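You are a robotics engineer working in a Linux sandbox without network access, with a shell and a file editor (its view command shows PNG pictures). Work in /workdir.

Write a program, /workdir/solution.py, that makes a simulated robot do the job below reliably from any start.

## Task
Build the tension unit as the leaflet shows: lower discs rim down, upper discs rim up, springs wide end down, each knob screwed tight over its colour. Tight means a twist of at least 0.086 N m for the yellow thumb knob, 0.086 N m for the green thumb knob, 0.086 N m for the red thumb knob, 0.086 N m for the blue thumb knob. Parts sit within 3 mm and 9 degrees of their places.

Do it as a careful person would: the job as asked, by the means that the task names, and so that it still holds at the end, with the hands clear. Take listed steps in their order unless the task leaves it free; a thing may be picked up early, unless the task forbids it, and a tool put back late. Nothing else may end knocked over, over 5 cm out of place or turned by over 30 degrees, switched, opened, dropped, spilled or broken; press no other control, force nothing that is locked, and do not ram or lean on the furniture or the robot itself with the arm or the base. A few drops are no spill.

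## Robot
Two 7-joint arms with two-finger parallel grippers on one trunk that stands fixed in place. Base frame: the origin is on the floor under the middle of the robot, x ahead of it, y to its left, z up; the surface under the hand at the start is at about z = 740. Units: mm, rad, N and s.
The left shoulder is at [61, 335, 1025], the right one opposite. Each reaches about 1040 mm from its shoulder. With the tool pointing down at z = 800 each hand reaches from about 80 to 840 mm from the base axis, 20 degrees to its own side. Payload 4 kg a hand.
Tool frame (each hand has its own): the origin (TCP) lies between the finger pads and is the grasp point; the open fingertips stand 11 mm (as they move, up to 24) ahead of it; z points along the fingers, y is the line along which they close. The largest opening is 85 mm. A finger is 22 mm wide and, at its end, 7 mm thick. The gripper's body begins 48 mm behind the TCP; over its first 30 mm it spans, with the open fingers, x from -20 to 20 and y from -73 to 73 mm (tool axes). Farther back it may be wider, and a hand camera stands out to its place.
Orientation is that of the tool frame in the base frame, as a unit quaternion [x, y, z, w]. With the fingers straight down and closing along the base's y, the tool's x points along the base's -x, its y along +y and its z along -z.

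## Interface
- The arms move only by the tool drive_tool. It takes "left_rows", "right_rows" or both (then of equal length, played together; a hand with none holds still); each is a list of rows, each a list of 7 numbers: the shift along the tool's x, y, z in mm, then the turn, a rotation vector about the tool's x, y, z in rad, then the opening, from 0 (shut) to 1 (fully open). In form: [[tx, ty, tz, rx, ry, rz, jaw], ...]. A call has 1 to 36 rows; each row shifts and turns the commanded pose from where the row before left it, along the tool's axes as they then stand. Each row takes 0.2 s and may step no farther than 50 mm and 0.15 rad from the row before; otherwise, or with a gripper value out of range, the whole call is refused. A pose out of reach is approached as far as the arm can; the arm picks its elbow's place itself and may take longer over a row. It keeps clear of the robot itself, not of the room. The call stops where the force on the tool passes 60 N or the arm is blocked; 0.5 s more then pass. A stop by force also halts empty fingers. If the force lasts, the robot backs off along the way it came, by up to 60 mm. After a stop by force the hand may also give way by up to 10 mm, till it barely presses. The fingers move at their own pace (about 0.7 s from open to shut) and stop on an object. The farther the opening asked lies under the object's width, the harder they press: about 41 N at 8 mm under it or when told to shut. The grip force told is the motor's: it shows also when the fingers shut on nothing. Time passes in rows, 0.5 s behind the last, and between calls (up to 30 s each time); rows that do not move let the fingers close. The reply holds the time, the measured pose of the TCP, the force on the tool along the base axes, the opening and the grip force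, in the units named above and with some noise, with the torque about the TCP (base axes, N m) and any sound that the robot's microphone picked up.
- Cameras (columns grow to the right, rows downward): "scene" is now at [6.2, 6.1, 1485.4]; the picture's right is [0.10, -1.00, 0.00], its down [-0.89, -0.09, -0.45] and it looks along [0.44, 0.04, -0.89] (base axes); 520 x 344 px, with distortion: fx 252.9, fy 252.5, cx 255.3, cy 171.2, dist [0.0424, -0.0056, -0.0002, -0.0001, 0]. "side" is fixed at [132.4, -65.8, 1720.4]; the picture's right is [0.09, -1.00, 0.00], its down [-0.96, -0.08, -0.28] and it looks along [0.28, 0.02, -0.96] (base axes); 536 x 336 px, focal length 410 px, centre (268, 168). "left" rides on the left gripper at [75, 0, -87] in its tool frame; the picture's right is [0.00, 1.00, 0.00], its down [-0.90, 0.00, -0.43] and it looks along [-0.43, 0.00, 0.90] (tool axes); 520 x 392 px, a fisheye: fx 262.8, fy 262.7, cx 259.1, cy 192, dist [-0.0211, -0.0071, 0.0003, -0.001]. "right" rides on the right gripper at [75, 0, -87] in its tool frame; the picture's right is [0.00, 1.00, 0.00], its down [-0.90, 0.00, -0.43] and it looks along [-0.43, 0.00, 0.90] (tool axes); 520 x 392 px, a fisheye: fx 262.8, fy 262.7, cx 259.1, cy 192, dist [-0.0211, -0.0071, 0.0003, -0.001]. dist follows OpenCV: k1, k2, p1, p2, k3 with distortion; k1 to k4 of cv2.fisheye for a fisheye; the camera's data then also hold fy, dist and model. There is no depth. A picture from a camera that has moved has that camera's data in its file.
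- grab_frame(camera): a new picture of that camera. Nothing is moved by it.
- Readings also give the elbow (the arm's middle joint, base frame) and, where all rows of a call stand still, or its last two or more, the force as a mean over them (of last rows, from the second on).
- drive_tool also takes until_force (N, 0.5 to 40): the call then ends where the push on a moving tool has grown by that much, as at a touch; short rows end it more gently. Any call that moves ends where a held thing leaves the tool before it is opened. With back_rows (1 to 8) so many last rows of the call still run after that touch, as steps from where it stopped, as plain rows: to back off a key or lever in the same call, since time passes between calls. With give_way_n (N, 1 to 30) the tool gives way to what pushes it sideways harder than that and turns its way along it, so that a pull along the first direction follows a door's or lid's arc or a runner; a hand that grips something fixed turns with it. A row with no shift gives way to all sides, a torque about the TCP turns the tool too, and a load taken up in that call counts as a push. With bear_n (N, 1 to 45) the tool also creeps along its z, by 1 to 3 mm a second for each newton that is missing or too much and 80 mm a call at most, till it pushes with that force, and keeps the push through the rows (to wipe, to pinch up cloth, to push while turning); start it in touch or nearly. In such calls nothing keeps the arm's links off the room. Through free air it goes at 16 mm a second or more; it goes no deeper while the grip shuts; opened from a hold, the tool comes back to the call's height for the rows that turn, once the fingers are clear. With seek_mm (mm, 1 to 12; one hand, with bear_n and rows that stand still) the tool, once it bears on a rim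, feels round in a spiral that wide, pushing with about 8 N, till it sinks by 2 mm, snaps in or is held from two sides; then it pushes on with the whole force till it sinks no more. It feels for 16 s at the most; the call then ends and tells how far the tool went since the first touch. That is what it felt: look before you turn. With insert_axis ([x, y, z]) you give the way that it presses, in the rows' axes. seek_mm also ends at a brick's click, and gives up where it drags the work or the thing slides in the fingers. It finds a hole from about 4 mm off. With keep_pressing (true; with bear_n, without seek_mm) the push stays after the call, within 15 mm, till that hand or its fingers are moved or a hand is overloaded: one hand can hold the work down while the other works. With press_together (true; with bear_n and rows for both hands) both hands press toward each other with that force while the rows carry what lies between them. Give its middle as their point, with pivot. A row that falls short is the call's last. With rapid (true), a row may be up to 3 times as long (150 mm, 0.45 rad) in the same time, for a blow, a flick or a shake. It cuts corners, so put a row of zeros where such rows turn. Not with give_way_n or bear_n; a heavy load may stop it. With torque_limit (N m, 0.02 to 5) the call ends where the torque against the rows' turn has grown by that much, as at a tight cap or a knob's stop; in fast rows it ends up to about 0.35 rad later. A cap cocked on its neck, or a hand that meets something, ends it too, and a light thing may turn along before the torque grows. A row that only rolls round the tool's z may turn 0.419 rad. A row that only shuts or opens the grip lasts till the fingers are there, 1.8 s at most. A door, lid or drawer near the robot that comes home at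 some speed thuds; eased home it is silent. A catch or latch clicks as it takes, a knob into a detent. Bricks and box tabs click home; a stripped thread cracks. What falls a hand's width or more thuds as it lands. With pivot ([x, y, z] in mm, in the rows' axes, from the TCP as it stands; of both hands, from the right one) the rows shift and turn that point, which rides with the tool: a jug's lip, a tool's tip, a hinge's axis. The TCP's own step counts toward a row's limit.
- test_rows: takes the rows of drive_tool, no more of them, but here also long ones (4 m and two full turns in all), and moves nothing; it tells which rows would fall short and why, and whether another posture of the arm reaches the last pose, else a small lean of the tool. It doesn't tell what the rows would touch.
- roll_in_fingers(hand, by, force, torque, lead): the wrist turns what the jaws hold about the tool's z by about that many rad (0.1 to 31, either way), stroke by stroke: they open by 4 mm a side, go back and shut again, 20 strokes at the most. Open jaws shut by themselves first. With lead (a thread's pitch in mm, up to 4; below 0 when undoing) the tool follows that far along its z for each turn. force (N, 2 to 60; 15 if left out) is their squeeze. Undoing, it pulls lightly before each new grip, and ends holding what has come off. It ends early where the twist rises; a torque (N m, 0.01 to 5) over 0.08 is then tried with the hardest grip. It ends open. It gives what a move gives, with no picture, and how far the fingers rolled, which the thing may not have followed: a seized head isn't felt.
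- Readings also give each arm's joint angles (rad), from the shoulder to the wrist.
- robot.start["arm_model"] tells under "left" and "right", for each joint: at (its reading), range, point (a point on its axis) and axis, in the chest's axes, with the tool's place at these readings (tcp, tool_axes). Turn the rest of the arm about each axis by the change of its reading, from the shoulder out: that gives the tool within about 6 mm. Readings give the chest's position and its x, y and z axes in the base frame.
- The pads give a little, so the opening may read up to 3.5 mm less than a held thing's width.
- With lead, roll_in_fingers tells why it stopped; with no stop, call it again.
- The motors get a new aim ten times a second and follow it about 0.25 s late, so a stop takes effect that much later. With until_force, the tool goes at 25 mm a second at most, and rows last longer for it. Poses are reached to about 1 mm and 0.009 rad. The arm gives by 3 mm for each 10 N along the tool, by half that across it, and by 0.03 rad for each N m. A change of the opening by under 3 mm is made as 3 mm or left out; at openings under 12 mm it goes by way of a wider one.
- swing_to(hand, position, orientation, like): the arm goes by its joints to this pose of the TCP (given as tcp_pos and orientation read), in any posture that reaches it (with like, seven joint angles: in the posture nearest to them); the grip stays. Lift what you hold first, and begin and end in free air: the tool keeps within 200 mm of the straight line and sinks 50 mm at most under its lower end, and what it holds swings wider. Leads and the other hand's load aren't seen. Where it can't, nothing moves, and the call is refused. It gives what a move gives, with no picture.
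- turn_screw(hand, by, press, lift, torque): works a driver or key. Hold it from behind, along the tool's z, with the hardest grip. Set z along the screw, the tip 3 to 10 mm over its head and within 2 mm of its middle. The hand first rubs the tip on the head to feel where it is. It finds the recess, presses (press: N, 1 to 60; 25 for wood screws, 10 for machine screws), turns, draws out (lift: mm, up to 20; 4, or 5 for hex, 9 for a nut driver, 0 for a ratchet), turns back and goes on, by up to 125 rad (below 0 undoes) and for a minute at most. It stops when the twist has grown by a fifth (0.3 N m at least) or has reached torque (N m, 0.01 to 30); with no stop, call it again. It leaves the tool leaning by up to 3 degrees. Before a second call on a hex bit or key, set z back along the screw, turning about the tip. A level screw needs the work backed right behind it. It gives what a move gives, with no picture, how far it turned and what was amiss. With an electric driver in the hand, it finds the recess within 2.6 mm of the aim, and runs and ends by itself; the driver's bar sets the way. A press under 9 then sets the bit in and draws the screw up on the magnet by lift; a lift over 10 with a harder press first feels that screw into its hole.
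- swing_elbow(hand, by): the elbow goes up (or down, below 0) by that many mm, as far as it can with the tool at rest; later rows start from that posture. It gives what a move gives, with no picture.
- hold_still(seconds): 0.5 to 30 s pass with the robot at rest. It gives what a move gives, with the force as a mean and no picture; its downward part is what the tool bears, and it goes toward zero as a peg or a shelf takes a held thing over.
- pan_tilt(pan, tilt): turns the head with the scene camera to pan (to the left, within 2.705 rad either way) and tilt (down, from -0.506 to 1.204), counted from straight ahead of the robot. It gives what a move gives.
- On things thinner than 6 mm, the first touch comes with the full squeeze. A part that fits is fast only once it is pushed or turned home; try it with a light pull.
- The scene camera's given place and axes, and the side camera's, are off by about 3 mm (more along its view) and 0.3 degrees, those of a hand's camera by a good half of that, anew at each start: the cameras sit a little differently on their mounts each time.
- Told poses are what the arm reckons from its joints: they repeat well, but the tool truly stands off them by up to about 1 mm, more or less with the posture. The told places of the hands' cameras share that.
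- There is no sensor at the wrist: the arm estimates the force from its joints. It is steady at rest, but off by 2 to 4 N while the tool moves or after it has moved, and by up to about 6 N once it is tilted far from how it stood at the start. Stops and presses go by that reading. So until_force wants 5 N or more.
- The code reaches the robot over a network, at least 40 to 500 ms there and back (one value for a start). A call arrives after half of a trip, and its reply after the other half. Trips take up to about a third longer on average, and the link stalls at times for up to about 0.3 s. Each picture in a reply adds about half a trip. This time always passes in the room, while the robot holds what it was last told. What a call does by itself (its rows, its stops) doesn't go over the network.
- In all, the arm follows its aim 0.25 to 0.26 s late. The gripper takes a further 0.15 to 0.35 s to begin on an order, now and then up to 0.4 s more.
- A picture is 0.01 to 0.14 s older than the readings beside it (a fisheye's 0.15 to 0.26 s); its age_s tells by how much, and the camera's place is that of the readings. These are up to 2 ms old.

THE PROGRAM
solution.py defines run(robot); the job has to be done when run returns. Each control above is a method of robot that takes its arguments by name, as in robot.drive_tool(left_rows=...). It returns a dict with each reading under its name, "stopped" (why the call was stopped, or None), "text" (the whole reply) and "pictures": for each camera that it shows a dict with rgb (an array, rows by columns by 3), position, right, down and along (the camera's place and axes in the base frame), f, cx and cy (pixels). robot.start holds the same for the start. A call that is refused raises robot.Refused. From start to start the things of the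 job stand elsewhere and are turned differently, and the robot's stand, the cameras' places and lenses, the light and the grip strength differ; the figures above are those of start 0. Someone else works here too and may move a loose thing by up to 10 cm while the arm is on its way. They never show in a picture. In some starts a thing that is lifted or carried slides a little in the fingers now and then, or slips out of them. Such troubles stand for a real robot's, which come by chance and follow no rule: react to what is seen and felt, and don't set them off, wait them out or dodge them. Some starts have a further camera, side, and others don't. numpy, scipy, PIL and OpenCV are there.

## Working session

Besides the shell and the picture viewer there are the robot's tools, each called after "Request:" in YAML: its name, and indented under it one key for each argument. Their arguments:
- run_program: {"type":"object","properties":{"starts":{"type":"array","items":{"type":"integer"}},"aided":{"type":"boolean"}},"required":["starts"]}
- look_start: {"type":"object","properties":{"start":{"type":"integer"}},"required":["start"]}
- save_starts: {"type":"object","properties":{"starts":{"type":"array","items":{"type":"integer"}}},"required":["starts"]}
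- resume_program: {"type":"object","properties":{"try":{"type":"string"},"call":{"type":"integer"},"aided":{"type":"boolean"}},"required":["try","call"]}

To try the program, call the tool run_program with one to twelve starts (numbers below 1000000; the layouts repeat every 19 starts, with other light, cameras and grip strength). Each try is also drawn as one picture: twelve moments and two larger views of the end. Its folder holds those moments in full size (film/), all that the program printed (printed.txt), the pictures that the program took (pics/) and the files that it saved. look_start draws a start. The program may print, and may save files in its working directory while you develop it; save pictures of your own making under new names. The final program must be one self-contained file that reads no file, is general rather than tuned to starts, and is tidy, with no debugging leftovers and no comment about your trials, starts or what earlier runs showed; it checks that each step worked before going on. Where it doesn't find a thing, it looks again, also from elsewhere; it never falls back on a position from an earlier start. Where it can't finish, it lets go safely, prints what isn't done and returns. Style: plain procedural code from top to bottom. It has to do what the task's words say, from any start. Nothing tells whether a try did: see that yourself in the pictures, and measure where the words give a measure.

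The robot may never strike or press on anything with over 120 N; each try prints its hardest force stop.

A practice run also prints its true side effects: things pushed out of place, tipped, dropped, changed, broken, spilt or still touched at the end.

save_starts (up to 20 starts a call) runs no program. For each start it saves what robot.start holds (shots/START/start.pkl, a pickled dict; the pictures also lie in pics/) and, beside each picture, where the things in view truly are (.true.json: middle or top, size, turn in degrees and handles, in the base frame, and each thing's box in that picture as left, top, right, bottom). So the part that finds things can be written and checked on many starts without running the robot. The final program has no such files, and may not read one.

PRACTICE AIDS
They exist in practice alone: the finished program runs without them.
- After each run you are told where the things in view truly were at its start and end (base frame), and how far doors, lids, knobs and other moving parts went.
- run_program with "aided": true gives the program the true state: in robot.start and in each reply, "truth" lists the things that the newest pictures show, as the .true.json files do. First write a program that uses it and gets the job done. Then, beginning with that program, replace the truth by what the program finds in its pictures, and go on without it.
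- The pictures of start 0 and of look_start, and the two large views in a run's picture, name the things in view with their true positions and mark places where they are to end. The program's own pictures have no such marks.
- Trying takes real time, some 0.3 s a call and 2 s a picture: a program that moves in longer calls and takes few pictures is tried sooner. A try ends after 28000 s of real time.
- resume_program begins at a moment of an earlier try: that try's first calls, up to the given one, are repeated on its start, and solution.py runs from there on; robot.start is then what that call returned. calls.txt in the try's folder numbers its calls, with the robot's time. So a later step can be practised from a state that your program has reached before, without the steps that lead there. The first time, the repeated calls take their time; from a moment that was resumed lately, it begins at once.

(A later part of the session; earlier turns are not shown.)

Request:
run_program:
  starts: [40,1035,52,53,54,55,56,57,58,59,60,61]

```text
start 40: the program ran to its end; ended at 1163 s after 281 calls; force stops 0; side effects: none; picture: runs/041_start40/film.png
truly, at the start (base frame, mm): eyelet bar middle [334.0, 74.0, 750.0], turned 95.0 degrees; tension disc middle [365.0, 249.0, 758.0], turned 102.0 degrees; tension disc middle [355.0, 298.0, 761.0], turned 102.0 degrees; tension spring middle [336.0, -149.0, 757.0], turned -89.0 degrees; tension disc middle [416.0, 259.0, 758.0], turned 102.0 degrees; tension disc middle [406.0, 308.0, 761.0], turned 102.0 degrees; tension spring middle [388.0, -148.0, 757.0], turned -89.0 degrees; tension disc middle [467.0, 270.0, 758.0], turned 102.0 degrees; tension disc middle [457.0, 319.0, 761.0], turned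 102.0 degrees; tension spring middle [440.0, -147.0, 757.0], turned -89.0 degrees; tension disc middle [518.0, 280.0, 758.0], turned 102.0 degrees; tension disc middle [508.0, 329.0, 761.0], turned 102.0 degrees; tension spring middle [492.0, -146.0, 757.0], turned -89.0 degrees; yellow thumb knob middle [449.0, -189.0, 757.0], turned -130.0 degrees; green thumb knob middle [300.0, -67.0, 749.0], turned 98.0 degrees; red thumb knob middle [534.0, -54.0, 749.0], turned -70.0 degrees
truly, at the end (base frame, mm): eyelet bar middle [495.0, 40.0, 778.0], turned 90.0 degrees; tension disc middle [467.0, 118.0, 775.0], turned -7.0 degrees; tension disc middle [467.0, 118.0, 780.0], turned -5.0 degrees; tension spring middle [467.0, -39.0, 788.0], turned 150.0 degrees; tension disc middle [467.0, 66.0, 775.0], turned 103.0 degrees; tension disc middle [467.0, 66.0, 780.0], turned -1.0 degrees; tension spring middle [467.0, 66.0, 788.0], turned -60.0 degrees; tension disc middle [467.0, 14.0, 775.0], turned -9.0 degrees; tension disc middle [468.0, 14.0, 780.0], turned -9.0 degrees; tension spring middle [467.0, 14.0, 788.0], turned -74.0 degrees; tension disc middle [467.0, -38.0, 775.0], turned 103.0 degrees; tension disc middle [467.0, -38.0, 780.0], turned 78.0 degrees; tension spring middle [467.0, 117.0, 788.0], turned -100.0 degrees; yellow thumb knob middle [467.0, 118.0, 806.0], turned -66.0 degrees; green thumb knob middle [467.0, 66.0, 806.0], turned 74.0 degrees; red thumb knob middle [467.0, 14.0, 806.0], turned -56.0 degrees
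ped: the twist at the wrist rose to the torque asked for']
   turns 5.258161009870039 2
ALL DONE
   #281 t=1163.0 drive r n=18  [290.4, -590.1, 1009.9] yaw -1.445 z(0.003 0.000) op 33.6 g 0.0 F [-0.1, -0.9, -0.4] Tz 0.13 q [-1.83  0.72 -1.7   1.8   0.72  1.48  1.71] 
cpu 39.0
....................................................................................................
....................................................................................................
....................................................................................................
....................................................................................................
....................................................................................................
....................................................................................................
....................................................................................................
....................................................................................................
....................................................................................................
....................................................................................................
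....................................................................................................
....................................................................................................
....................................................................................................
....................................................................................................
....................................................................................................
....................................................................................................
....................................................................................................
....................................................................................................
....................................................................................................
....................................................................................................
....................................................................................................
....................................................................................................

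start 1035: the program ran to its end; ended at 1239 s after 277 calls; force stops 0; side effects: none; picture: runs/041_start1035/film.png
truly, at the start (base frame, mm): eyelet bar middle [538.0, 216.0, 750.0], turned -92.0 degrees; tension disc middle [334.0, 415.0, 758.0], turned 80.0 degrees; tension disc middle [343.0, 465.0, 761.0], turned 80.0 degrees; tension spring middle [325.0, -8.0, 757.0], turned -91.0 degrees; tension disc middle [385.0, 406.0, 758.0], turned 80.0 degrees; tension disc middle [394.0, 456.0, 761.0], turned 80.0 degrees; tension spring middle [377.0, -9.0, 757.0], turned -91.0 degrees; tension disc middle [436.0, 397.0, 758.0], turned 80.0 degrees; tension disc middle [445.0, 446.0, 761.0], turned 80.0 degrees; tension spring middle [429.0, -9.0, 757.0], turned -91.0 degrees; tension disc middle [487.0, 388.0, 758.0], turned 80.0 degrees; tension disc middle [496.0, 437.0, 761.0], turned 80.0 degrees; tension spring middle [481.0, -10.0, 757.0], turned -91.0 degrees; yellow thumb knob middle [428.0, -59.0, 757.0], turned -91.0 degrees; green thumb knob middle [323.0, 90.0, 749.0], turned 53.0 degrees; red thumb knob middle [600.0, -68.0, 749.0], turned -6.0 degrees
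truly, at the end (base frame, mm): eyelet bar middle [496.0, 190.0, 778.0], turned -90.0 degrees; tension disc middle [467.0, 112.0, 775.0], turned -82.0 degrees; tension disc middle [467.0, 112.0, 780.0], turned 2.0 degrees; tension disc middle [467.0, 164.0, 775.0], turned 0.0 degrees; tension disc middle [467.0, 164.0, 780.0], turned -1.0 degrees; tension spring middle [468.0, 216.0, 788.0], turned -62.0 degrees; tension disc middle [467.0, 216.0, 775.0], turned 53.0 degrees; tension disc middle [467.0, 216.0, 780.0], turned -11.0 degrees; tension spring middle [468.0, 164.0, 788.0], turned -77.0 degrees; tension disc middle [467.0, 268.0, 775.0], turned 67.0 degrees; tension disc middle [467.0, 269.0, 780.0], turned -4.0 degrees; tension spring middle [467.0, 112.0, 788.0], turned -108.0 degrees; yellow thumb knob middle [467.0, 268.0, 806.0], turned -170.0 degrees; green thumb knob middle [467.0, 216.0, 806.0], turned -36.0 degrees; red thumb knob middle [467.0, 164.0, 806.0], turned -150.0 degrees; blue thumb knob middle [467.0, 112.0, 806.0], turned 71.0 degrees
opped: the twist at the wrist rose to the torque asked for']
   turns 5.477635676393763 2
ALL DONE
   #277 t=1238.7 drive l n=16  [288.5, 589.8, 1009.2] yaw 1.448 z(0.000 0.000) op 32.8 g 0.0 F [-1.2, 0.0, -0.8] Tz -0.05 q [-1.09  0.15 -0.27  1.83  0.04  1.17  2.5 ] 
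cpu 38.2
....................................................................................................
....................................................................................................
....................................................................................................
....................................................................................................
....................................................................................................
....................................................................................................
....................................................................................................
....................................................................................................
....................................................................................................
....................................................................................................
....................................................................................................
....................................................................................................
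....................................................................................................
....................................................................................................
....................................................................................................
....................................................................................................
....................................................................................................
....................................................................................................
....................................................................................................
....................................................................................................
....................................................................................................
....................................................................................................

start 52: the program ran to its end; ended at 1266 s after 301 calls; force stops 0; side effects: none; picture: runs/041_start52/film.png
truly, at the start (base frame, mm): eyelet bar middle [370.0, 120.0, 750.0], turned -66.0 degrees; tension disc middle [334.0, 300.0, 758.0], turned 107.0 degrees; tension disc middle [320.0, 348.0, 761.0], turned 107.0 degrees; tension spring middle [334.0, -45.0, 757.0], turned -94.0 degrees; tension disc middle [384.0, 315.0, 758.0], turned 107.0 degrees; tension disc middle [370.0, 363.0, 761.0], turned 107.0 degrees; tension spring middle [385.0, -49.0, 757.0], turned -94.0 degrees; tension disc middle [434.0, 330.0, 758.0], turned 107.0 degrees; tension disc middle [419.0, 378.0, 761.0], turned 107.0 degrees; tension spring middle [437.0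, -52.0, 757.0], turned -94.0 degrees; tension disc middle [484.0, 345.0, 758.0], turned 107.0 degrees; tension disc middle [469.0, 393.0, 761.0], turned 107.0 degrees; tension spring middle [489.0, -56.0, 757.0], turned -94.0 degrees; yellow thumb knob middle [435.0, -118.0, 757.0], turned 52.0 degrees; green thumb knob middle [276.0, 54.0, 749.0], turned -143.0 degrees; red thumb knob middle [609.0, -112.0, 749.0], turned 108.0 degrees
truly, at the end (base frame, mm): eyelet bar middle [496.0, 140.0, 778.0], turned -90.0 degrees; tension disc middle [467.0, 218.0, 775.0], turned 0.0 degrees; tension disc middle [467.0, 218.0, 780.0], turned 102.0 degrees; tension disc middle [467.0, 167.0, 775.0], turned 104.0 degrees; tension disc middle [467.0, 166.0, 780.0], turned -1.0 degrees; tension disc middle [467.0, 114.0, 775.0], turned -5.0 degrees; tension disc middle [467.0, 114.0, 780.0], turned -9.0 degrees; tension spring middle [468.0, 114.0, 788.0], turned 154.0 degrees; tension disc middle [466.0, 62.0, 775.0], turned 112.0 degrees; tension disc middle [467.0, 62.0, 780.0], turned 89.0 degrees; tension spring middle [467.0, 62.0, 788.0], turned -114.0 degrees; yellow thumb knob middle [467.0, 218.0, 806.0], turned 40.0 degrees; green thumb knob middle [467.0, 166.0, 806.0], turned -149.0 degrees; red thumb knob middle [467.0, 114.0, 806.0], turned -108.0 degrees; blue thumb knob middle [467.0, 62.0, 806.0], turned 61.0 degrees; small brown carton back bottom flap middle [296.0, -545.0, 750.0], turned to 0.0 degrees (shut 90.0, open 0.0)
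truly, parts that move: small brown carton back bottom flap turns from 90 (shut) to 0 (open) degrees: 0 at the start, 0 to 0 on the way, 0 at the end
opped: the twist at the wrist rose to the torque asked for']
   turns 5.5081934254674065 2
ALL DONE
   #301 t=1265.6 drive l n=17  [286.4, 589.2, 1009.1] yaw 1.449 z(0.003 0.003) op 32.8 g 0.0 F [1.1, -0.4, 0.8] Tz -0.13 q [-0.73  0.13  0.15  1.85 -0.02  1.16  2.57] 
cpu 43.0
....................................................................................................
....................................................................................................
....................................................................................................
....................................................................................................
....................................................................................................
....................................................................................................
....................................................................................................
....................................................................................................
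....................................................................................................
....................................................................................................
....................................................................................................
....................................................................................................
....................................................................................................
....................................................................................................
....................................................................................................
....................................................................................................
....................................................................................................
....................................................................................................
....................................................................................................
....................................................................................................
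....................................................................................................
....................................................................................................

start 53: the program ran to its end; ended at 1297 s after 303 calls; force stops 0; side effects: none; picture: runs/041_start53/film.png
truly, at the start (base frame, mm): eyelet bar middle [337.0, 379.0, 750.0], turned -88.0 degrees; tension disc middle [406.0, 355.0, 758.0], turned 105.0 degrees; tension disc middle [393.0, 403.0, 761.0], turned 105.0 degrees; tension spring middle [373.0, 30.0, 757.0], turned -99.0 degrees; tension disc middle [456.0, 368.0, 758.0], turned 105.0 degrees; tension disc middle [443.0, 417.0, 761.0], turned 105.0 degrees; tension spring middle [424.0, 22.0, 757.0], turned -99.0 degrees; tension disc middle [506.0, 382.0, 758.0], turned 105.0 degrees; tension disc middle [493.0, 430.0, 761.0], turned 105.0 degrees; tension spring middle [475.0, 14.0, 757.0], turned -99.0 degrees; tension disc middle [556.0, 395.0, 758.0], turned 105.0 degrees; tension disc middle [543.0, 444.0, 761.0], turned 105.0 degrees; tension spring middle [527.0, 5.0, 757.0], turned -99.0 degrees; yellow thumb knob middle [468.0, -36.0, 757.0], turned -99.0 degrees; green thumb knob middle [355.0, 165.0, 749.0], turned 93.0 degrees; red thumb knob middle [523.0, -57.0, 757.0], turned -100.0 degrees
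truly, at the end (base frame, mm): eyelet bar middle [546.0, 190.0, 778.0], turned -90.0 degrees; tension disc middle [517.0, 268.0, 775.0], turned 93.0 degrees; tension disc middle [517.0, 268.0, 780.0], turned 80.0 degrees; tension disc middle [517.0, 216.0, 775.0], turned -7.0 degrees; tension disc middle [517.0, 216.0, 780.0], turned -1.0 degrees; tension spring middle [517.0, 217.0, 788.0], turned 178.0 degrees; tension disc middle [517.0, 164.0, 775.0], turned 102.0 degrees; tension disc middle [517.0, 163.0, 780.0], turned -6.0 degrees; tension spring middle [517.0, 165.0, 788.0], turned -80.0 degrees; tension disc middle [517.0, 112.0, 775.0], turned 101.0 degrees; tension disc middle [517.0, 111.0, 780.0], turned 80.0 degrees; tension spring middle [516.0, 113.0, 788.0], turned -115.0 degrees; yellow thumb knob middle [517.0, 268.0, 806.0], turned -176.0 degrees; green thumb knob middle [517.0, 216.0, 806.0], turned 22.0 degrees; red thumb knob middle [517.0, 164.0, 806.0], turned 151.0 degrees; blue thumb knob middle [517.0, 112.0, 806.0], turned 65.0 degrees
pped: the twist at the wrist rose to the torque asked for']
   turns 5.513763848475622 2
ALL DONE
   #303 t=1297.1 drive l n=17  [291.3, 590.9, 1010.4] yaw 1.439 z(0.001 -0.002) op 33.3 g 0.0 F [-0.6, -1.8, -1.3] Tz 0.04 q [-0.46  0.14  0.45  1.84 -0.07  1.18  2.63] 
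cpu 41.6
....................................................................................................
....................................................................................................
....................................................................................................
....................................................................................................
....................................................................................................
....................................................................................................
....................................................................................................
....................................................................................................
....................................................................................................
....................................................................................................
....................................................................................................
....................................................................................................
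....................................................................................................
....................................................................................................
....................................................................................................
....................................................................................................
....................................................................................................
....................................................................................................
....................................................................................................
....................................................................................................
....................................................................................................
....................................................................................................

start 54: the program ran to its end; ended at 1385 s after 345 calls; force stops 0; side effects: none; picture: runs/041_start54/film.png
truly, at the start (base frame, mm): eyelet bar middle [352.0, 206.0, 750.0], turned 114.0 degrees; tension disc middle [367.0, 397.0, 758.0], turned 99.0 degrees; tension disc middle [358.0, 447.0, 761.0], turned 99.0 degrees; tension spring middle [360.0, -3.0, 757.0], turned -87.0 degrees; tension disc middle [418.0, 406.0, 758.0], turned 99.0 degrees; tension disc middle [410.0, 455.0, 761.0], turned 99.0 degrees; tension spring middle [412.0, -1.0, 757.0], turned -87.0 degrees; tension disc middle [469.0, 414.0, 758.0], turned 99.0 degrees; tension disc middle [461.0, 464.0, 761.0], turned 99.0 degrees; tension spring middle [464.0, 2.0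, 757.0], turned -87.0 degrees; tension disc middle [521.0, 423.0, 758.0], turned 99.0 degrees; tension disc middle [512.0, 472.0, 761.0], turned 99.0 degrees; tension spring middle [516.0, 5.0, 757.0], turned -87.0 degrees; yellow thumb knob middle [467.0, -48.0, 757.0], turned -87.0 degrees; green thumb knob middle [303.0, 77.0, 749.0], turned 132.0 degrees; red thumb knob middle [535.0, 68.0, 749.0], turned -20.0 degrees
truly, at the end (base frame, mm): eyelet bar middle [496.0, 190.0, 778.0], turned 90.0 degrees; tension disc middle [466.0, 268.0, 775.0], turned -2.0 degrees; tension disc middle [467.0, 111.0, 775.0], turned -79.0 degrees; tension spring middle [467.0, 112.0, 788.0], turned -68.0 degrees; tension disc middle [467.0, 216.0, 775.0], turned 71.0 degrees; tension disc middle [467.0, 216.0, 780.0], turned -1.0 degrees; tension spring middle [467.0, 164.0, 788.0], turned -70.0 degrees; tension disc middle [467.0, 164.0, 775.0], turned -8.0 degrees; tension disc middle [467.0, 163.0, 780.0], turned -8.0 degrees; tension spring middle [466.0, 216.0, 788.0], turned -70.0 degrees; tension disc middle [467.0, 268.0, 780.0], turned -74.0 degrees; tension disc middle [467.0, 112.0, 780.0], turned -9.0 degrees; tension spring middle [467.0, 268.0, 788.0], turned -89.0 degrees; yellow thumb knob middle [467.0, 268.0, 806.0], turned -177.0 degrees; green thumb knob middle [467.0, 216.0, 806.0], turned 49.0 degrees; red thumb knob middle [467.0, 164.0, 806.0], turned -107.0 degrees
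opped: the twist at the wrist rose to the torque asked for']
   turns 5.513763848475622 2
ALL DONE
   #345 t=1384.5 drive l n=16  [290.8, 590.5, 1010.7] yaw 1.439 z(0.000 0.003) op 33.1 g 0.1 F [1.1, -0.8, -2.0] Tz -0.09 q [-0.39  0.14  0.53  1.84 -0.07  1.18  2.64] 
cpu 47.5
....................................................................................................
....................................................................................................
....................................................................................................
....................................................................................................
....................................................................................................
....................................................................................................
....................................................................................................
....................................................................................................
....................................................................................................
....................................................................................................
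....................................................................................................
....................................................................................................
....................................................................................................
....................................................................................................
....................................................................................................
....................................................................................................
....................................................................................................
....................................................................................................
....................................................................................................
....................................................................................................
....................................................................................................
....................................................................................................

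start 55: the program ran to its end; ended at 1296 s after 308 calls; force stops 0; side effects: none; picture: runs/041_start55/film.png
truly, at the start (base frame, mm): eyelet bar middle [410.0, 174.0, 750.0], turned 86.0 degrees; tension disc middle [353.0, 379.0, 758.0], turned 71.0 degrees; tension disc middle [369.0, 426.0, 761.0], turned 71.0 degrees; tension spring middle [392.0, -45.0, 757.0], turned -91.0 degrees; tension disc middle [402.0, 363.0, 758.0], turned 71.0 degrees; tension disc middle [418.0, 410.0, 761.0], turned 71.0 degrees; tension spring middle [444.0, -46.0, 757.0], turned -91.0 degrees; tension disc middle [452.0, 346.0, 758.0], turned 71.0 degrees; tension disc middle [467.0, 393.0, 761.0], turned 71.0 degrees; tension spring middle [496.0, -47.0, 757.0], turned -91.0 degrees; tension disc middle [501.0, 329.0, 758.0], turned 71.0 degrees; tension disc middle [517.0, 377.0, 761.0], turned 71.0 degrees; tension spring middle [548.0, -49.0, 757.0], turned -91.0 degrees; yellow thumb knob middle [495.0, -97.0, 757.0], turned -91.0 degrees; green thumb knob middle [362.0, 120.0, 749.0], turned -29.0 degrees; red thumb knob middle [642.0, -125.0, 749.0], turned 166.0 degrees
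truly, at the end (base frame, mm): eyelet bar middle [545.0, 140.0, 778.0], turned 90.0 degrees; tension disc middle [517.0, 63.0, 775.0], turned 47.0 degrees; tension disc middle [517.0, 63.0, 780.0], turned -11.0 degrees; tension spring middle [516.0, 218.0, 788.0], turned -167.0 degrees; tension disc middle [517.0, 114.0, 775.0], turned -6.0 degrees; tension disc middle [517.0, 115.0, 780.0], turned -4.0 degrees; tension disc middle [517.0, 167.0, 775.0], turned 65.0 degrees; tension disc middle [517.0, 166.0, 780.0], turned -1.0 degrees; tension spring middle [517.0, 114.0, 788.0], turned -172.0 degrees; tension disc middle [517.0, 218.0, 775.0], turned 67.0 degrees; tension disc middle [517.0, 218.0, 780.0], turned 63.0 degrees; tension spring middle [517.0, 62.0, 788.0], turned -113.0 degrees; yellow thumb knob middle [517.0, 218.0, 806.0], turned 130.0 degrees; green thumb knob middle [517.0, 166.0, 806.0], turned -96.0 degrees; red thumb knob middle [517.0, 114.0, 806.0], turned -108.0 degrees; blue thumb knob middle [517.0, 62.0, 806.0], turned 68.0 degrees
d: the twist at the wrist rose to the torque asked for']
   turns 5.299859604960115 2
ALL DONE
   #308 t=1295.4 drive r n=20  [291.5, -590.3, 1010.4] yaw -1.442 z(-0.003 -0.003) op 32.9 g 0.1 F [-0.2, 0.5, -1.1] Tz -0.12 q [-1.71  1.01 -1.97  1.8   0.93  1.77  1.42] 
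cpu 42.6
....................................................................................................
....................................................................................................
....................................................................................................
....................................................................................................
....................................................................................................
....................................................................................................
....................................................................................................
....................................................................................................
....................................................................................................
....................................................................................................
....................................................................................................
....................................................................................................
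....................................................................................................
....................................................................................................
....................................................................................................
....................................................................................................
....................................................................................................
....................................................................................................
....................................................................................................
....................................................................................................
....................................................................................................
....................................................................................................

start 56: the program ran to its end; ended at 1214 s after 297 calls; force stops 0; side effects: none; picture: runs/041_start56/film.png
truly, at the start (base frame, mm): eyelet bar middle [386.0, 80.0, 750.0], turned 100.0 degrees; tension disc middle [368.0, 280.0, 758.0], turned 98.0 degrees; tension disc middle [361.0, 329.0, 761.0], turned 98.0 degrees; tension spring middle [399.0, -90.0, 757.0], turned -90.0 degrees; tension disc middle [419.0, 287.0, 758.0], turned 98.0 degrees; tension disc middle [413.0, 336.0, 761.0], turned 98.0 degrees; tension spring middle [451.0, -90.0, 757.0], turned -90.0 degrees; tension disc middle [471.0, 294.0, 758.0], turned 98.0 degrees; tension disc middle [464.0, 343.0, 761.0], turned 98.0 degrees; tension spring middle [503.0, -90.0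, 757.0], turned -90.0 degrees; tension disc middle [522.0, 301.0, 758.0], turned 98.0 degrees; tension disc middle [516.0, 351.0, 761.0], turned 98.0 degrees; tension spring middle [555.0, -90.0, 757.0], turned -90.0 degrees; yellow thumb knob middle [503.0, -140.0, 757.0], turned -90.0 degrees; green thumb knob middle [343.0, -169.0, 749.0], turned -146.0 degrees; red thumb knob middle [646.0, -112.0, 749.0], turned -88.0 degrees
truly, at the end (base frame, mm): eyelet bar middle [546.0, 91.0, 778.0], turned 90.0 degrees; tension disc middle [517.0, 168.0, 775.0], turned -6.0 degrees; tension disc middle [516.0, 168.0, 780.0], turned -5.0 degrees; tension spring middle [517.0, 116.0, 788.0], turned -66.0 degrees; tension disc middle [517.0, 116.0, 775.0], turned 95.0 degrees; tension disc middle [517.0, 116.0, 780.0], turned -3.0 degrees; tension spring middle [517.0, 64.0, 788.0], turned -77.0 degrees; tension disc middle [517.0, 64.0, 775.0], turned -9.0 degrees; tension disc middle [517.0, 65.0, 780.0], turned -9.0 degrees; tension spring middle [517.0, 12.0, 788.0], turned -89.0 degrees; tension disc middle [517.0, 12.0, 775.0], turned 81.0 degrees; tension disc middle [517.0, 12.0, 780.0], turned 81.0 degrees; tension spring middle [517.0, 168.0, 788.0], turned -88.0 degrees; yellow thumb knob middle [517.0, 168.0, 806.0], turned 0.0 degrees; green thumb knob middle [517.0, 116.0, 806.0], turned -98.0 degrees; red thumb knob middle [517.0, 64.0, 806.0], turned -149.0 degrees
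opped: the twist at the wrist rose to the torque asked for']
   turns 5.244314529821043 2
ALL DONE
   #297 t=1213.8 drive r n=19  [288.0, -588.9, 1010.9] yaw -1.442 z(0.002 -0.001) op 32.9 g 0.0 F [0.1, 1.5, 0.4] Tz 0.25 q [-1.78  0.89 -1.87  1.81  0.84  1.64  1.54] 
cpu 38.5
....................................................................................................
....................................................................................................
....................................................................................................
....................................................................................................
....................................................................................................
....................................................................................................
....................................................................................................
....................................................................................................
....................................................................................................
....................................................................................................
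....................................................................................................
....................................................................................................
....................................................................................................
....................................................................................................
....................................................................................................
....................................................................................................
....................................................................................................
....................................................................................................
....................................................................................................
....................................................................................................
....................................................................................................
....................................................................................................

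start 57: the program ran to its end; ended at 1240 s after 319 calls; force stops 0; side effects: none; picture: runs/041_start57/film.png
truly, at the start (base frame, mm): eyelet bar middle [335.0, 173.0, 750.0], turned -81.0 degrees; tension disc middle [406.0, 208.0, 758.0], turned 78.0 degrees; tension disc middle [416.0, 257.0, 761.0], turned 78.0 degrees; tension spring middle [392.0, -196.0, 757.0], turned -87.0 degrees; tension disc middle [457.0, 198.0, 758.0], turned 78.0 degrees; tension disc middle [467.0, 246.0, 761.0], turned 78.0 degrees; tension spring middle [444.0, -194.0, 757.0], turned -87.0 degrees; tension disc middle [508.0, 187.0, 758.0], turned 78.0 degrees; tension disc middle [518.0, 236.0, 761.0], turned 78.0 degrees; tension spring middle [496.0, -191.0, 757.0], turned -87.0 degrees; tension disc middle [559.0, 177.0, 758.0], turned 78.0 degrees; tension disc middle [569.0, 226.0, 761.0], turned 78.0 degrees; tension spring middle [548.0, -189.0, 757.0], turned -87.0 degrees; yellow thumb knob middle [498.0, -241.0, 757.0], turned -87.0 degrees; green thumb knob middle [440.0, -83.0, 749.0], turned -175.0 degrees; red thumb knob middle [595.0, -21.0, 749.0], turned -179.0 degrees
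truly, at the end (base frame, mm): eyelet bar middle [545.0, -10.0, 778.0], turned -90.0 degrees; tension disc middle [517.0, -88.0, 775.0], turned 2.0 degrees; tension disc middle [517.0, -88.0, 780.0], turned 2.0 degrees; tension spring middle [517.0, 16.0, 788.0], turned 175.0 degrees; tension disc middle [517.0, -36.0, 775.0], turned 89.0 degrees; tension disc middle [517.0, -36.0, 780.0], turned -19.0 degrees; tension spring middle [517.0, -36.0, 788.0], turned -31.0 degrees; tension disc middle [517.0, 16.0, 775.0], turned 4.0 degrees; tension disc middle [517.0, 16.0, 780.0], turned 29.0 degrees; tension spring middle [517.0, -88.0, 788.0], turned -65.0 degrees; tension disc middle [517.0, 69.0, 775.0], turned 80.0 degrees; tension disc middle [517.0, 69.0, 780.0], turned -8.0 degrees; tension spring middle [517.0, 67.0, 788.0], turned -116.0 degrees; yellow thumb knob middle [517.0, 68.0, 806.0], turned -1.0 degrees; green thumb knob middle [517.0, 16.0, 806.0], turned 175.0 degrees; red thumb knob middle [517.0, -36.0, 806.0], turned -171.0 degrees
opped: the twist at the wrist rose to the torque asked for']
   turns 5.158211705608329 2
ALL DONE
   #319 t=1239.8 drive r n=17  [290.4, -591.1, 1009.0] yaw -1.439 z(0.000 0.000) op 32.8 g 0.1 F [-1.2, 0.0, 0.6] Tz 0.07 q [-1.85  0.59 -1.55  1.8   0.6   1.37  1.87] 
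cpu 45.1
....................................................................................................
....................................................................................................
....................................................................................................
....................................................................................................
....................................................................................................
....................................................................................................
....................................................................................................
....................................................................................................
....................................................................................................
....................................................................................................
....................................................................................................
....................................................................................................
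....................................................................................................
....................................................................................................
....................................................................................................
....................................................................................................
....................................................................................................
....................................................................................................
....................................................................................................
....................................................................................................
....................................................................................................
....................................................................................................

start 58: the program ran to its end; ended at 1199 s after 297 calls; force stops 0; side effects: none; picture: runs/041_start58/film.png
truly, at the start (base frame, mm): eyelet bar middle [405.0, 143.0, 750.0], turned 116.0 degrees; tension disc middle [396.0, 307.0, 758.0], turned 87.0 degrees; tension disc middle [399.0, 357.0, 761.0], turned 87.0 degrees; tension spring middle [406.0, -114.0, 757.0], turned -91.0 degrees; tension disc middle [448.0, 304.0, 758.0], turned 87.0 degrees; tension disc middle [451.0, 354.0, 761.0], turned 87.0 degrees; tension spring middle [458.0, -115.0, 757.0], turned -91.0 degrees; tension disc middle [500.0, 301.0, 758.0], turned 87.0 degrees; tension disc middle [503.0, 351.0, 761.0], turned 87.0 degrees; tension spring middle [509.0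, -116.0, 757.0], turned -91.0 degrees; tension disc middle [552.0, 298.0, 758.0], turned 87.0 degrees; tension disc middle [555.0, 347.0, 761.0], turned 87.0 degrees; tension spring middle [561.0, -118.0, 757.0], turned -91.0 degrees; yellow thumb knob middle [508.0, -166.0, 757.0], turned -91.0 degrees; green thumb knob middle [352.0, -3.0, 749.0], turned -86.0 degrees; red thumb knob middle [634.0, -160.0, 749.0], turned -130.0 degrees
truly, at the end (base frame, mm): eyelet bar middle [545.0, 90.0, 778.0], turned 90.0 degrees; tension disc middle [517.0, 12.0, 775.0], turned 83.0 degrees; tension disc middle [517.0, 12.0, 780.0], turned 37.0 degrees; tension spring middle [517.0, 167.0, 788.0], turned -85.0 degrees; tension disc middle [517.0, 64.0, 775.0], turned -1.0 degrees; tension disc middle [517.0, 64.0, 780.0], turned -1.0 degrees; tension spring middle [516.0, 116.0, 788.0], turned 167.0 degrees; tension disc middle [517.0, 116.0, 775.0], turned 79.0 degrees; tension disc middle [517.0, 116.0, 780.0], turned 67.0 degrees; tension spring middle [517.0, 12.0, 788.0], turned -96.0 degrees; tension disc middle [517.0, 168.0, 775.0], turned 91.0 degrees; tension disc middle [517.0, 169.0, 780.0], turned -9.0 degrees; tension spring middle [516.0, 64.0, 788.0], turned -120.0 degrees; yellow thumb knob middle [517.0, 168.0, 806.0], turned 2.0 degrees; green thumb knob middle [517.0, 116.0, 806.0], turned -127.0 degrees; red thumb knob middle [517.0, 64.0, 806.0], turned -104.0 degrees
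ed: the twist at the wrist rose to the torque asked for']
   turns 5.224897626763832 2
ALL DONE
   #297 t=1199.2 drive r n=19  [291.2, -590.7, 1011.3] yaw -1.439 z(0.000 0.000) op 32.9 g 0.0 F [-2.5, -1.5, -1.1] Tz -0.08 q [-1.77  0.9  -1.86  1.8   0.85  1.65  1.54] 
cpu 41.2
....................................................................................................
....................................................................................................
....................................................................................................
....................................................................................................
....................................................................................................
....................................................................................................
....................................................................................................
....................................................................................................
....................................................................................................
....................................................................................................
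....................................................................................................
....................................................................................................
....................................................................................................
....................................................................................................
....................................................................................................
....................................................................................................
....................................................................................................
....................................................................................................
....................................................................................................
....................................................................................................
....................................................................................................
....................................................................................................

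start 59: the program ran to its end; ended at 1197 s after 280 calls; force stops 0; side effects: none; picture: runs/041_start59/film.png
truly, at the start (base frame, mm): eyelet bar middle [334.0, 74.0, 750.0], turned 95.0 degrees; tension disc middle [365.0, 249.0, 758.0], turned 102.0 degrees; tension disc middle [355.0, 298.0, 761.0], turned 102.0 degrees; tension spring middle [336.0, -149.0, 757.0], turned -89.0 degrees; tension disc middle [416.0, 259.0, 758.0], turned 102.0 degrees; tension disc middle [406.0, 308.0, 761.0], turned 102.0 degrees; tension spring middle [388.0, -148.0, 757.0], turned -89.0 degrees; tension disc middle [467.0, 270.0, 758.0], turned 102.0 degrees; tension disc middle [457.0, 319.0, 761.0], turned 102.0 degrees; tension spring middle [440.0, -147.0, 757.0], turned -89.0 degrees; tension disc middle [518.0, 280.0, 758.0], turned 102.0 degrees; tension disc middle [508.0, 329.0, 761.0], turned 102.0 degrees; tension spring middle [492.0, -146.0, 757.0], turned -89.0 degrees; yellow thumb knob middle [449.0, -189.0, 757.0], turned -130.0 degrees; green thumb knob middle [300.0, -67.0, 749.0], turned 98.0 degrees; red thumb knob middle [534.0, -54.0, 749.0], turned -70.0 degrees
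truly, at the end (base frame, mm): eyelet bar middle [496.0, 40.0, 778.0], turned 90.0 degrees; tension disc middle [467.0, 119.0, 775.0], turned -7.0 degrees; tension disc middle [467.0, 119.0, 780.0], turned -7.0 degrees; tension spring middle [467.0, -38.0, 788.0], turned -67.0 degrees; tension disc middle [467.0, 66.0, 775.0], turned 102.0 degrees; tension disc middle [467.0, 66.0, 780.0], turned -3.0 degrees; tension spring middle [466.0, 66.0, 788.0], turned -67.0 degrees; tension disc middle [467.0, 15.0, 775.0], turned -13.0 degrees; tension disc middle [467.0, 14.0, 780.0], turned -9.0 degrees; tension spring middle [468.0, 14.0, 788.0], turned -74.0 degrees; tension disc middle [467.0, -37.0, 775.0], turned 100.0 degrees; tension disc middle [467.0, -38.0, 780.0], turned -6.0 degrees; tension spring middle [467.0, 119.0, 788.0], turned -115.0 degrees; yellow thumb knob middle [467.0, 118.0, 806.0], turned 142.0 degrees; green thumb knob middle [467.0, 66.0, 806.0], turned 28.0 degrees; red thumb knob middle [467.0, 14.0, 806.0], turned -169.0 degrees
ed: the twist at the wrist rose to the torque asked for']
   turns 5.299859604960115 2
ALL DONE
   #280 t=1197.3 drive r n=18  [291.8, -590.6, 1008.9] yaw -1.439 z(-0.000 0.003) op 32.8 g 0.1 F [-0.2, -1.5, -0.3] Tz 0.03 q [-1.69  1.04 -1.99  1.8   0.94  1.8   1.4 ] 
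cpu 39.4
....................................................................................................
....................................................................................................
....................................................................................................
....................................................................................................
....................................................................................................
....................................................................................................
....................................................................................................
....................................................................................................
....................................................................................................
....................................................................................................
....................................................................................................
....................................................................................................
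....................................................................................................
....................................................................................................
....................................................................................................
....................................................................................................
....................................................................................................
....................................................................................................
....................................................................................................
....................................................................................................
....................................................................................................
....................................................................................................

start 60: the program ran to its end; ended at 1255 s after 282 calls; force stops 0; side effects: none; picture: runs/041_start60/film.png
truly, at the start (base frame, mm): eyelet bar middle [463.0, 543.0, 750.0], turned 177.0 degrees; tension disc middle [462.0, 404.0, 758.0], turned 95.0 degrees; tension disc middle [457.0, 454.0, 761.0], turned 95.0 degrees; tension spring middle [453.0, 43.0, 757.0], turned -91.0 degrees; tension disc middle [513.0, 409.0, 758.0], turned 95.0 degrees; tension disc middle [509.0, 458.0, 761.0], turned 95.0 degrees; tension spring middle [505.0, 43.0, 757.0], turned -91.0 degrees; tension disc middle [565.0, 413.0, 758.0], turned 95.0 degrees; tension disc middle [561.0, 463.0, 761.0], turned 95.0 degrees; tension spring middle [557.0, 42.0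, 757.0], turned -91.0 degrees; tension disc middle [617.0, 418.0, 758.0], turned 95.0 degrees; tension disc middle [613.0, 468.0, 761.0], turned 95.0 degrees; tension spring middle [609.0, 42.0, 757.0], turned -91.0 degrees; yellow thumb knob middle [556.0, -8.0, 757.0], turned -91.0 degrees; green thumb knob middle [423.0, 131.0, 749.0], turned -167.0 degrees; red thumb knob middle [683.0, -13.0, 749.0], turned 131.0 degrees
truly, at the end (base frame, mm): eyelet bar middle [596.0, 240.0, 778.0], turned 90.0 degrees; tension disc middle [567.0, 318.0, 775.0], turned 81.0 degrees; tension disc middle [567.0, 318.0, 780.0], turned 5.0 degrees; tension spring middle [567.0, 318.0, 788.0], turned -62.0 degrees; tension disc middle [567.0, 266.0, 775.0], turned 9.0 degrees; tension disc middle [567.0, 266.0, 780.0], turned -6.0 degrees; tension spring middle [567.0, 265.0, 788.0], turned -162.0 degrees; tension disc middle [567.0, 214.0, 775.0], turned 80.0 degrees; tension disc middle [567.0, 214.0, 780.0], turned 28.0 degrees; tension spring middle [567.0, 214.0, 788.0], turned 176.0 degrees; tension disc middle [567.0, 162.0, 775.0], turned 75.0 degrees; tension disc middle [567.0, 163.0, 780.0], turned -4.0 degrees; tension spring middle [566.0, 162.0, 788.0], turned -103.0 degrees; yellow thumb knob middle [567.0, 318.0, 806.0], turned 174.0 degrees; green thumb knob middle [567.0, 266.0, 806.0], turned 116.0 degrees; red thumb knob middle [567.0, 214.0, 806.0], turned 0.0 degrees
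opped: the twist at the wrist rose to the torque asked for']
   turns 5.480500465369417 2
ALL DONE
   #282 t=1254.8 drive l n=16  [290.4, 590.9, 1010.3] yaw 1.443 z(0.000 0.000) op 32.9 g 0.0 F [1.8, -0.1, -2.8] Tz -0.04 q [-0.99  0.14 -0.16  1.83  0.03  1.17  2.52] 
cpu 36.5
....................................................................................................
....................................................................................................
....................................................................................................
....................................................................................................
....................................................................................................
....................................................................................................
....................................................................................................
....................................................................................................
....................................................................................................
....................................................................................................
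....................................................................................................
....................................................................................................
....................................................................................................
....................................................................................................
....................................................................................................
....................................................................................................
....................................................................................................
....................................................................................................
....................................................................................................
....................................................................................................
....................................................................................................
....................................................................................................

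start 61: the program ran to its end; ended at 1249 s after 304 calls; force stops 0; side effects: none; picture: runs/041_start61/film.png
truly, at the start (base frame, mm): eyelet bar middle [410.0, 131.0, 750.0], turned -70.0 degrees; tension disc middle [397.0, 290.0, 758.0], turned 96.0 degrees; tension disc middle [392.0, 339.0, 761.0], turned 96.0 degrees; tension spring middle [346.0, -92.0, 746.0], turned 99.0 degrees; tension disc middle [449.0, 295.0, 758.0], turned 96.0 degrees; tension disc middle [443.0, 345.0, 761.0], turned 96.0 degrees; tension spring middle [431.0, -102.0, 757.0], turned -95.0 degrees; tension disc middle [500.0, 301.0, 758.0], turned 96.0 degrees; tension disc middle [495.0, 350.0, 761.0], turned 96.0 degrees; tension spring middle [483.0, -106.0, 757.0], turned -95.0 degrees; tension disc middle [552.0, 306.0, 758.0], turned 96.0 degrees; tension disc middle [547.0, 356.0, 761.0], turned 96.0 degrees; tension spring middle [534.0, -110.0, 757.0], turned -95.0 degrees; yellow thumb knob middle [479.0, -156.0, 757.0], turned -95.0 degrees; green thumb knob middle [367.0, -33.0, 749.0], turned -175.0 degrees; red thumb knob middle [599.0, -156.0, 749.0], turned 44.0 degrees
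truly, at the end (base frame, mm): eyelet bar middle [546.0, 90.0, 778.0], turned -90.0 degrees; tension disc middle [517.0, 169.0, 775.0], turned -12.0 degrees; tension disc middle [517.0, 169.0, 780.0], turned -6.0 degrees; tension spring middle [517.0, 169.0, 788.0], turned 107.0 degrees; tension disc middle [517.0, 116.0, 775.0], turned 92.0 degrees; tension disc middle [517.0, 116.0, 780.0], turned -5.0 degrees; tension spring middle [517.0, 117.0, 788.0], turned -76.0 degrees; tension disc middle [518.0, 65.0, 775.0], turned -9.0 degrees; tension disc middle [517.0, 64.0, 780.0], turned -10.0 degrees; tension spring middle [516.0, 65.0, 788.0], turned 167.0 degrees; tension disc middle [517.0, 12.0, 775.0], turned 100.0 degrees; tension disc middle [517.0, 12.0, 780.0], turned 80.0 degrees; tension spring middle [516.0, 13.0, 788.0], turned 175.0 degrees; yellow thumb knob middle [517.0, 168.0, 806.0], turned -112.0 degrees; green thumb knob middle [517.0, 116.0, 806.0], turned 152.0 degrees; red thumb knob middle [517.0, 64.0, 806.0], turned 41.0 degrees
ped: the twist at the wrist rose to the torque asked for']
   turns 5.222032837788179 2
ALL DONE
   #304 t=1248.5 drive r n=19  [287.5, -589.4, 1010.3] yaw -1.446 z(-0.000 0.003) op 33.3 g 0.1 F [0.8, 0.4, -0.3] Tz -0.09 q [-1.77  0.91 -1.88  1.81  0.85  1.65  1.52] 
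cpu 44.0
....................................................................................................
....................................................................................................
....................................................................................................
....................................................................................................
....................................................................................................
....................................................................................................
....................................................................................................
....................................................................................................
....................................................................................................
....................................................................................................
....................................................................................................
....................................................................................................
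....................................................................................................
....................................................................................................
....................................................................................................
....................................................................................................
....................................................................................................
....................................................................................................
....................................................................................................
....................................................................................................
....................................................................................................
....................................................................................................
```

```bash
cd /workdir; for d in runs/041_*; do echo "$d miss=$(grep -c MISSED $d/printed.txt) lost=$(grep -c LOST $d/printed.txt) nearNone=$(grep -c 'near None' $d/printed.txt) setdown=$(grep -c 'set down' $d/printed.txt) swing=$(grep -c ' swing ' $d/printed.txt) reach=$(grep -c 'out of reach' $d/printed.txt) seek=$(grep -c seek_mm $d/printed.txt) stray=$(grep -c stray $d/printed.txt) thud=$(grep -c -i thud $d/printed.txt) foreign=$(grep -c FOREIGN $d/printed.txt)"; done; grep -h 'out of reach' runs/041_*/printed.txt | cut -c1-400 | head; for d in runs/041_*; do grep -n "MISSED\|LOST\|near None" $d/printed.txt | sed "s|^|$d |" | cut -c1-150; done
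```

```text
runs/041_start1035 miss=0 lost=0 nearNone=0 setdown=0 swing=1 reach=0 seek=0 stray=0 thud=0 foreign=9
runs/041_start40 miss=0 lost=0 nearNone=0 setdown=0 swing=1 reach=0 seek=1 stray=0 thud=0 foreign=8
runs/041_start52 miss=1 lost=0 nearNone=0 setdown=0 swing=0 reach=0 seek=4 stray=0 thud=0 foreign=8
runs/041_start53 miss=0 lost=1 nearNone=3 setdown=0 swing=0 reach=0 seek=1 stray=1 thud=0 foreign=8
runs/041_start54 miss=0 lost=0 nearNone=0 setdown=2 swing=0 reach=0 seek=5 stray=0 thud=0 foreign=8
runs/041_start55 miss=0 lost=1 nearNone=0 setdown=1 swing=0 reach=0 seek=1 stray=1 thud=0 foreign=10
runs/041_start56 miss=0 lost=0 nearNone=0 setdown=0 swing=0 reach=0 seek=4 stray=0 thud=0 foreign=11
runs/041_start57 miss=0 lost=1 nearNone=3 setdown=0 swing=1 reach=0 seek=3 stray=1 thud=0 foreign=10
runs/041_start58 miss=0 lost=1 nearNone=1 setdown=0 swing=0 reach=0 seek=0 stray=1 thud=0 foreign=8
runs/041_start59 miss=0 lost=0 nearNone=0 setdown=0 swing=0 reach=0 seek=1 stray=0 thud=0 foreign=8
runs/041_start60 miss=0 lost=0 nearNone=0 setdown=0 swing=1 reach=0 seek=1 stray=0 thud=0 foreign=9
runs/041_start61 miss=1 lost=0 nearNone=0 setdown=1 swing=0 reach=0 seek=2 stray=0 thud=0 foreign=11
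runs/041_start52 310:MISSED
runs/041_start53 271:LOST [437.7   27.8  806.4    1.26   0.    -0.  ]
runs/041_start53 286:   near None
runs/041_start53 290:   near None
runs/041_start53 294:   near None
runs/041_start55 307:LOST [436.3   22.6  806.7   -0.46   0.    -0.  ]
runs/041_start57 257:LOST [435.4   16.8  819.3   -0.49   0.    -0.  ]
runs/041_start57 308:   near None
runs/041_start57 312:   near None
runs/041_start57 320:   near None
runs/041_start58 234:LOST [417.    -0.2  806.3    0.83   0.    -0.01]
runs/041_start58 266:   near None
runs/041_start61 328:MISSED
```

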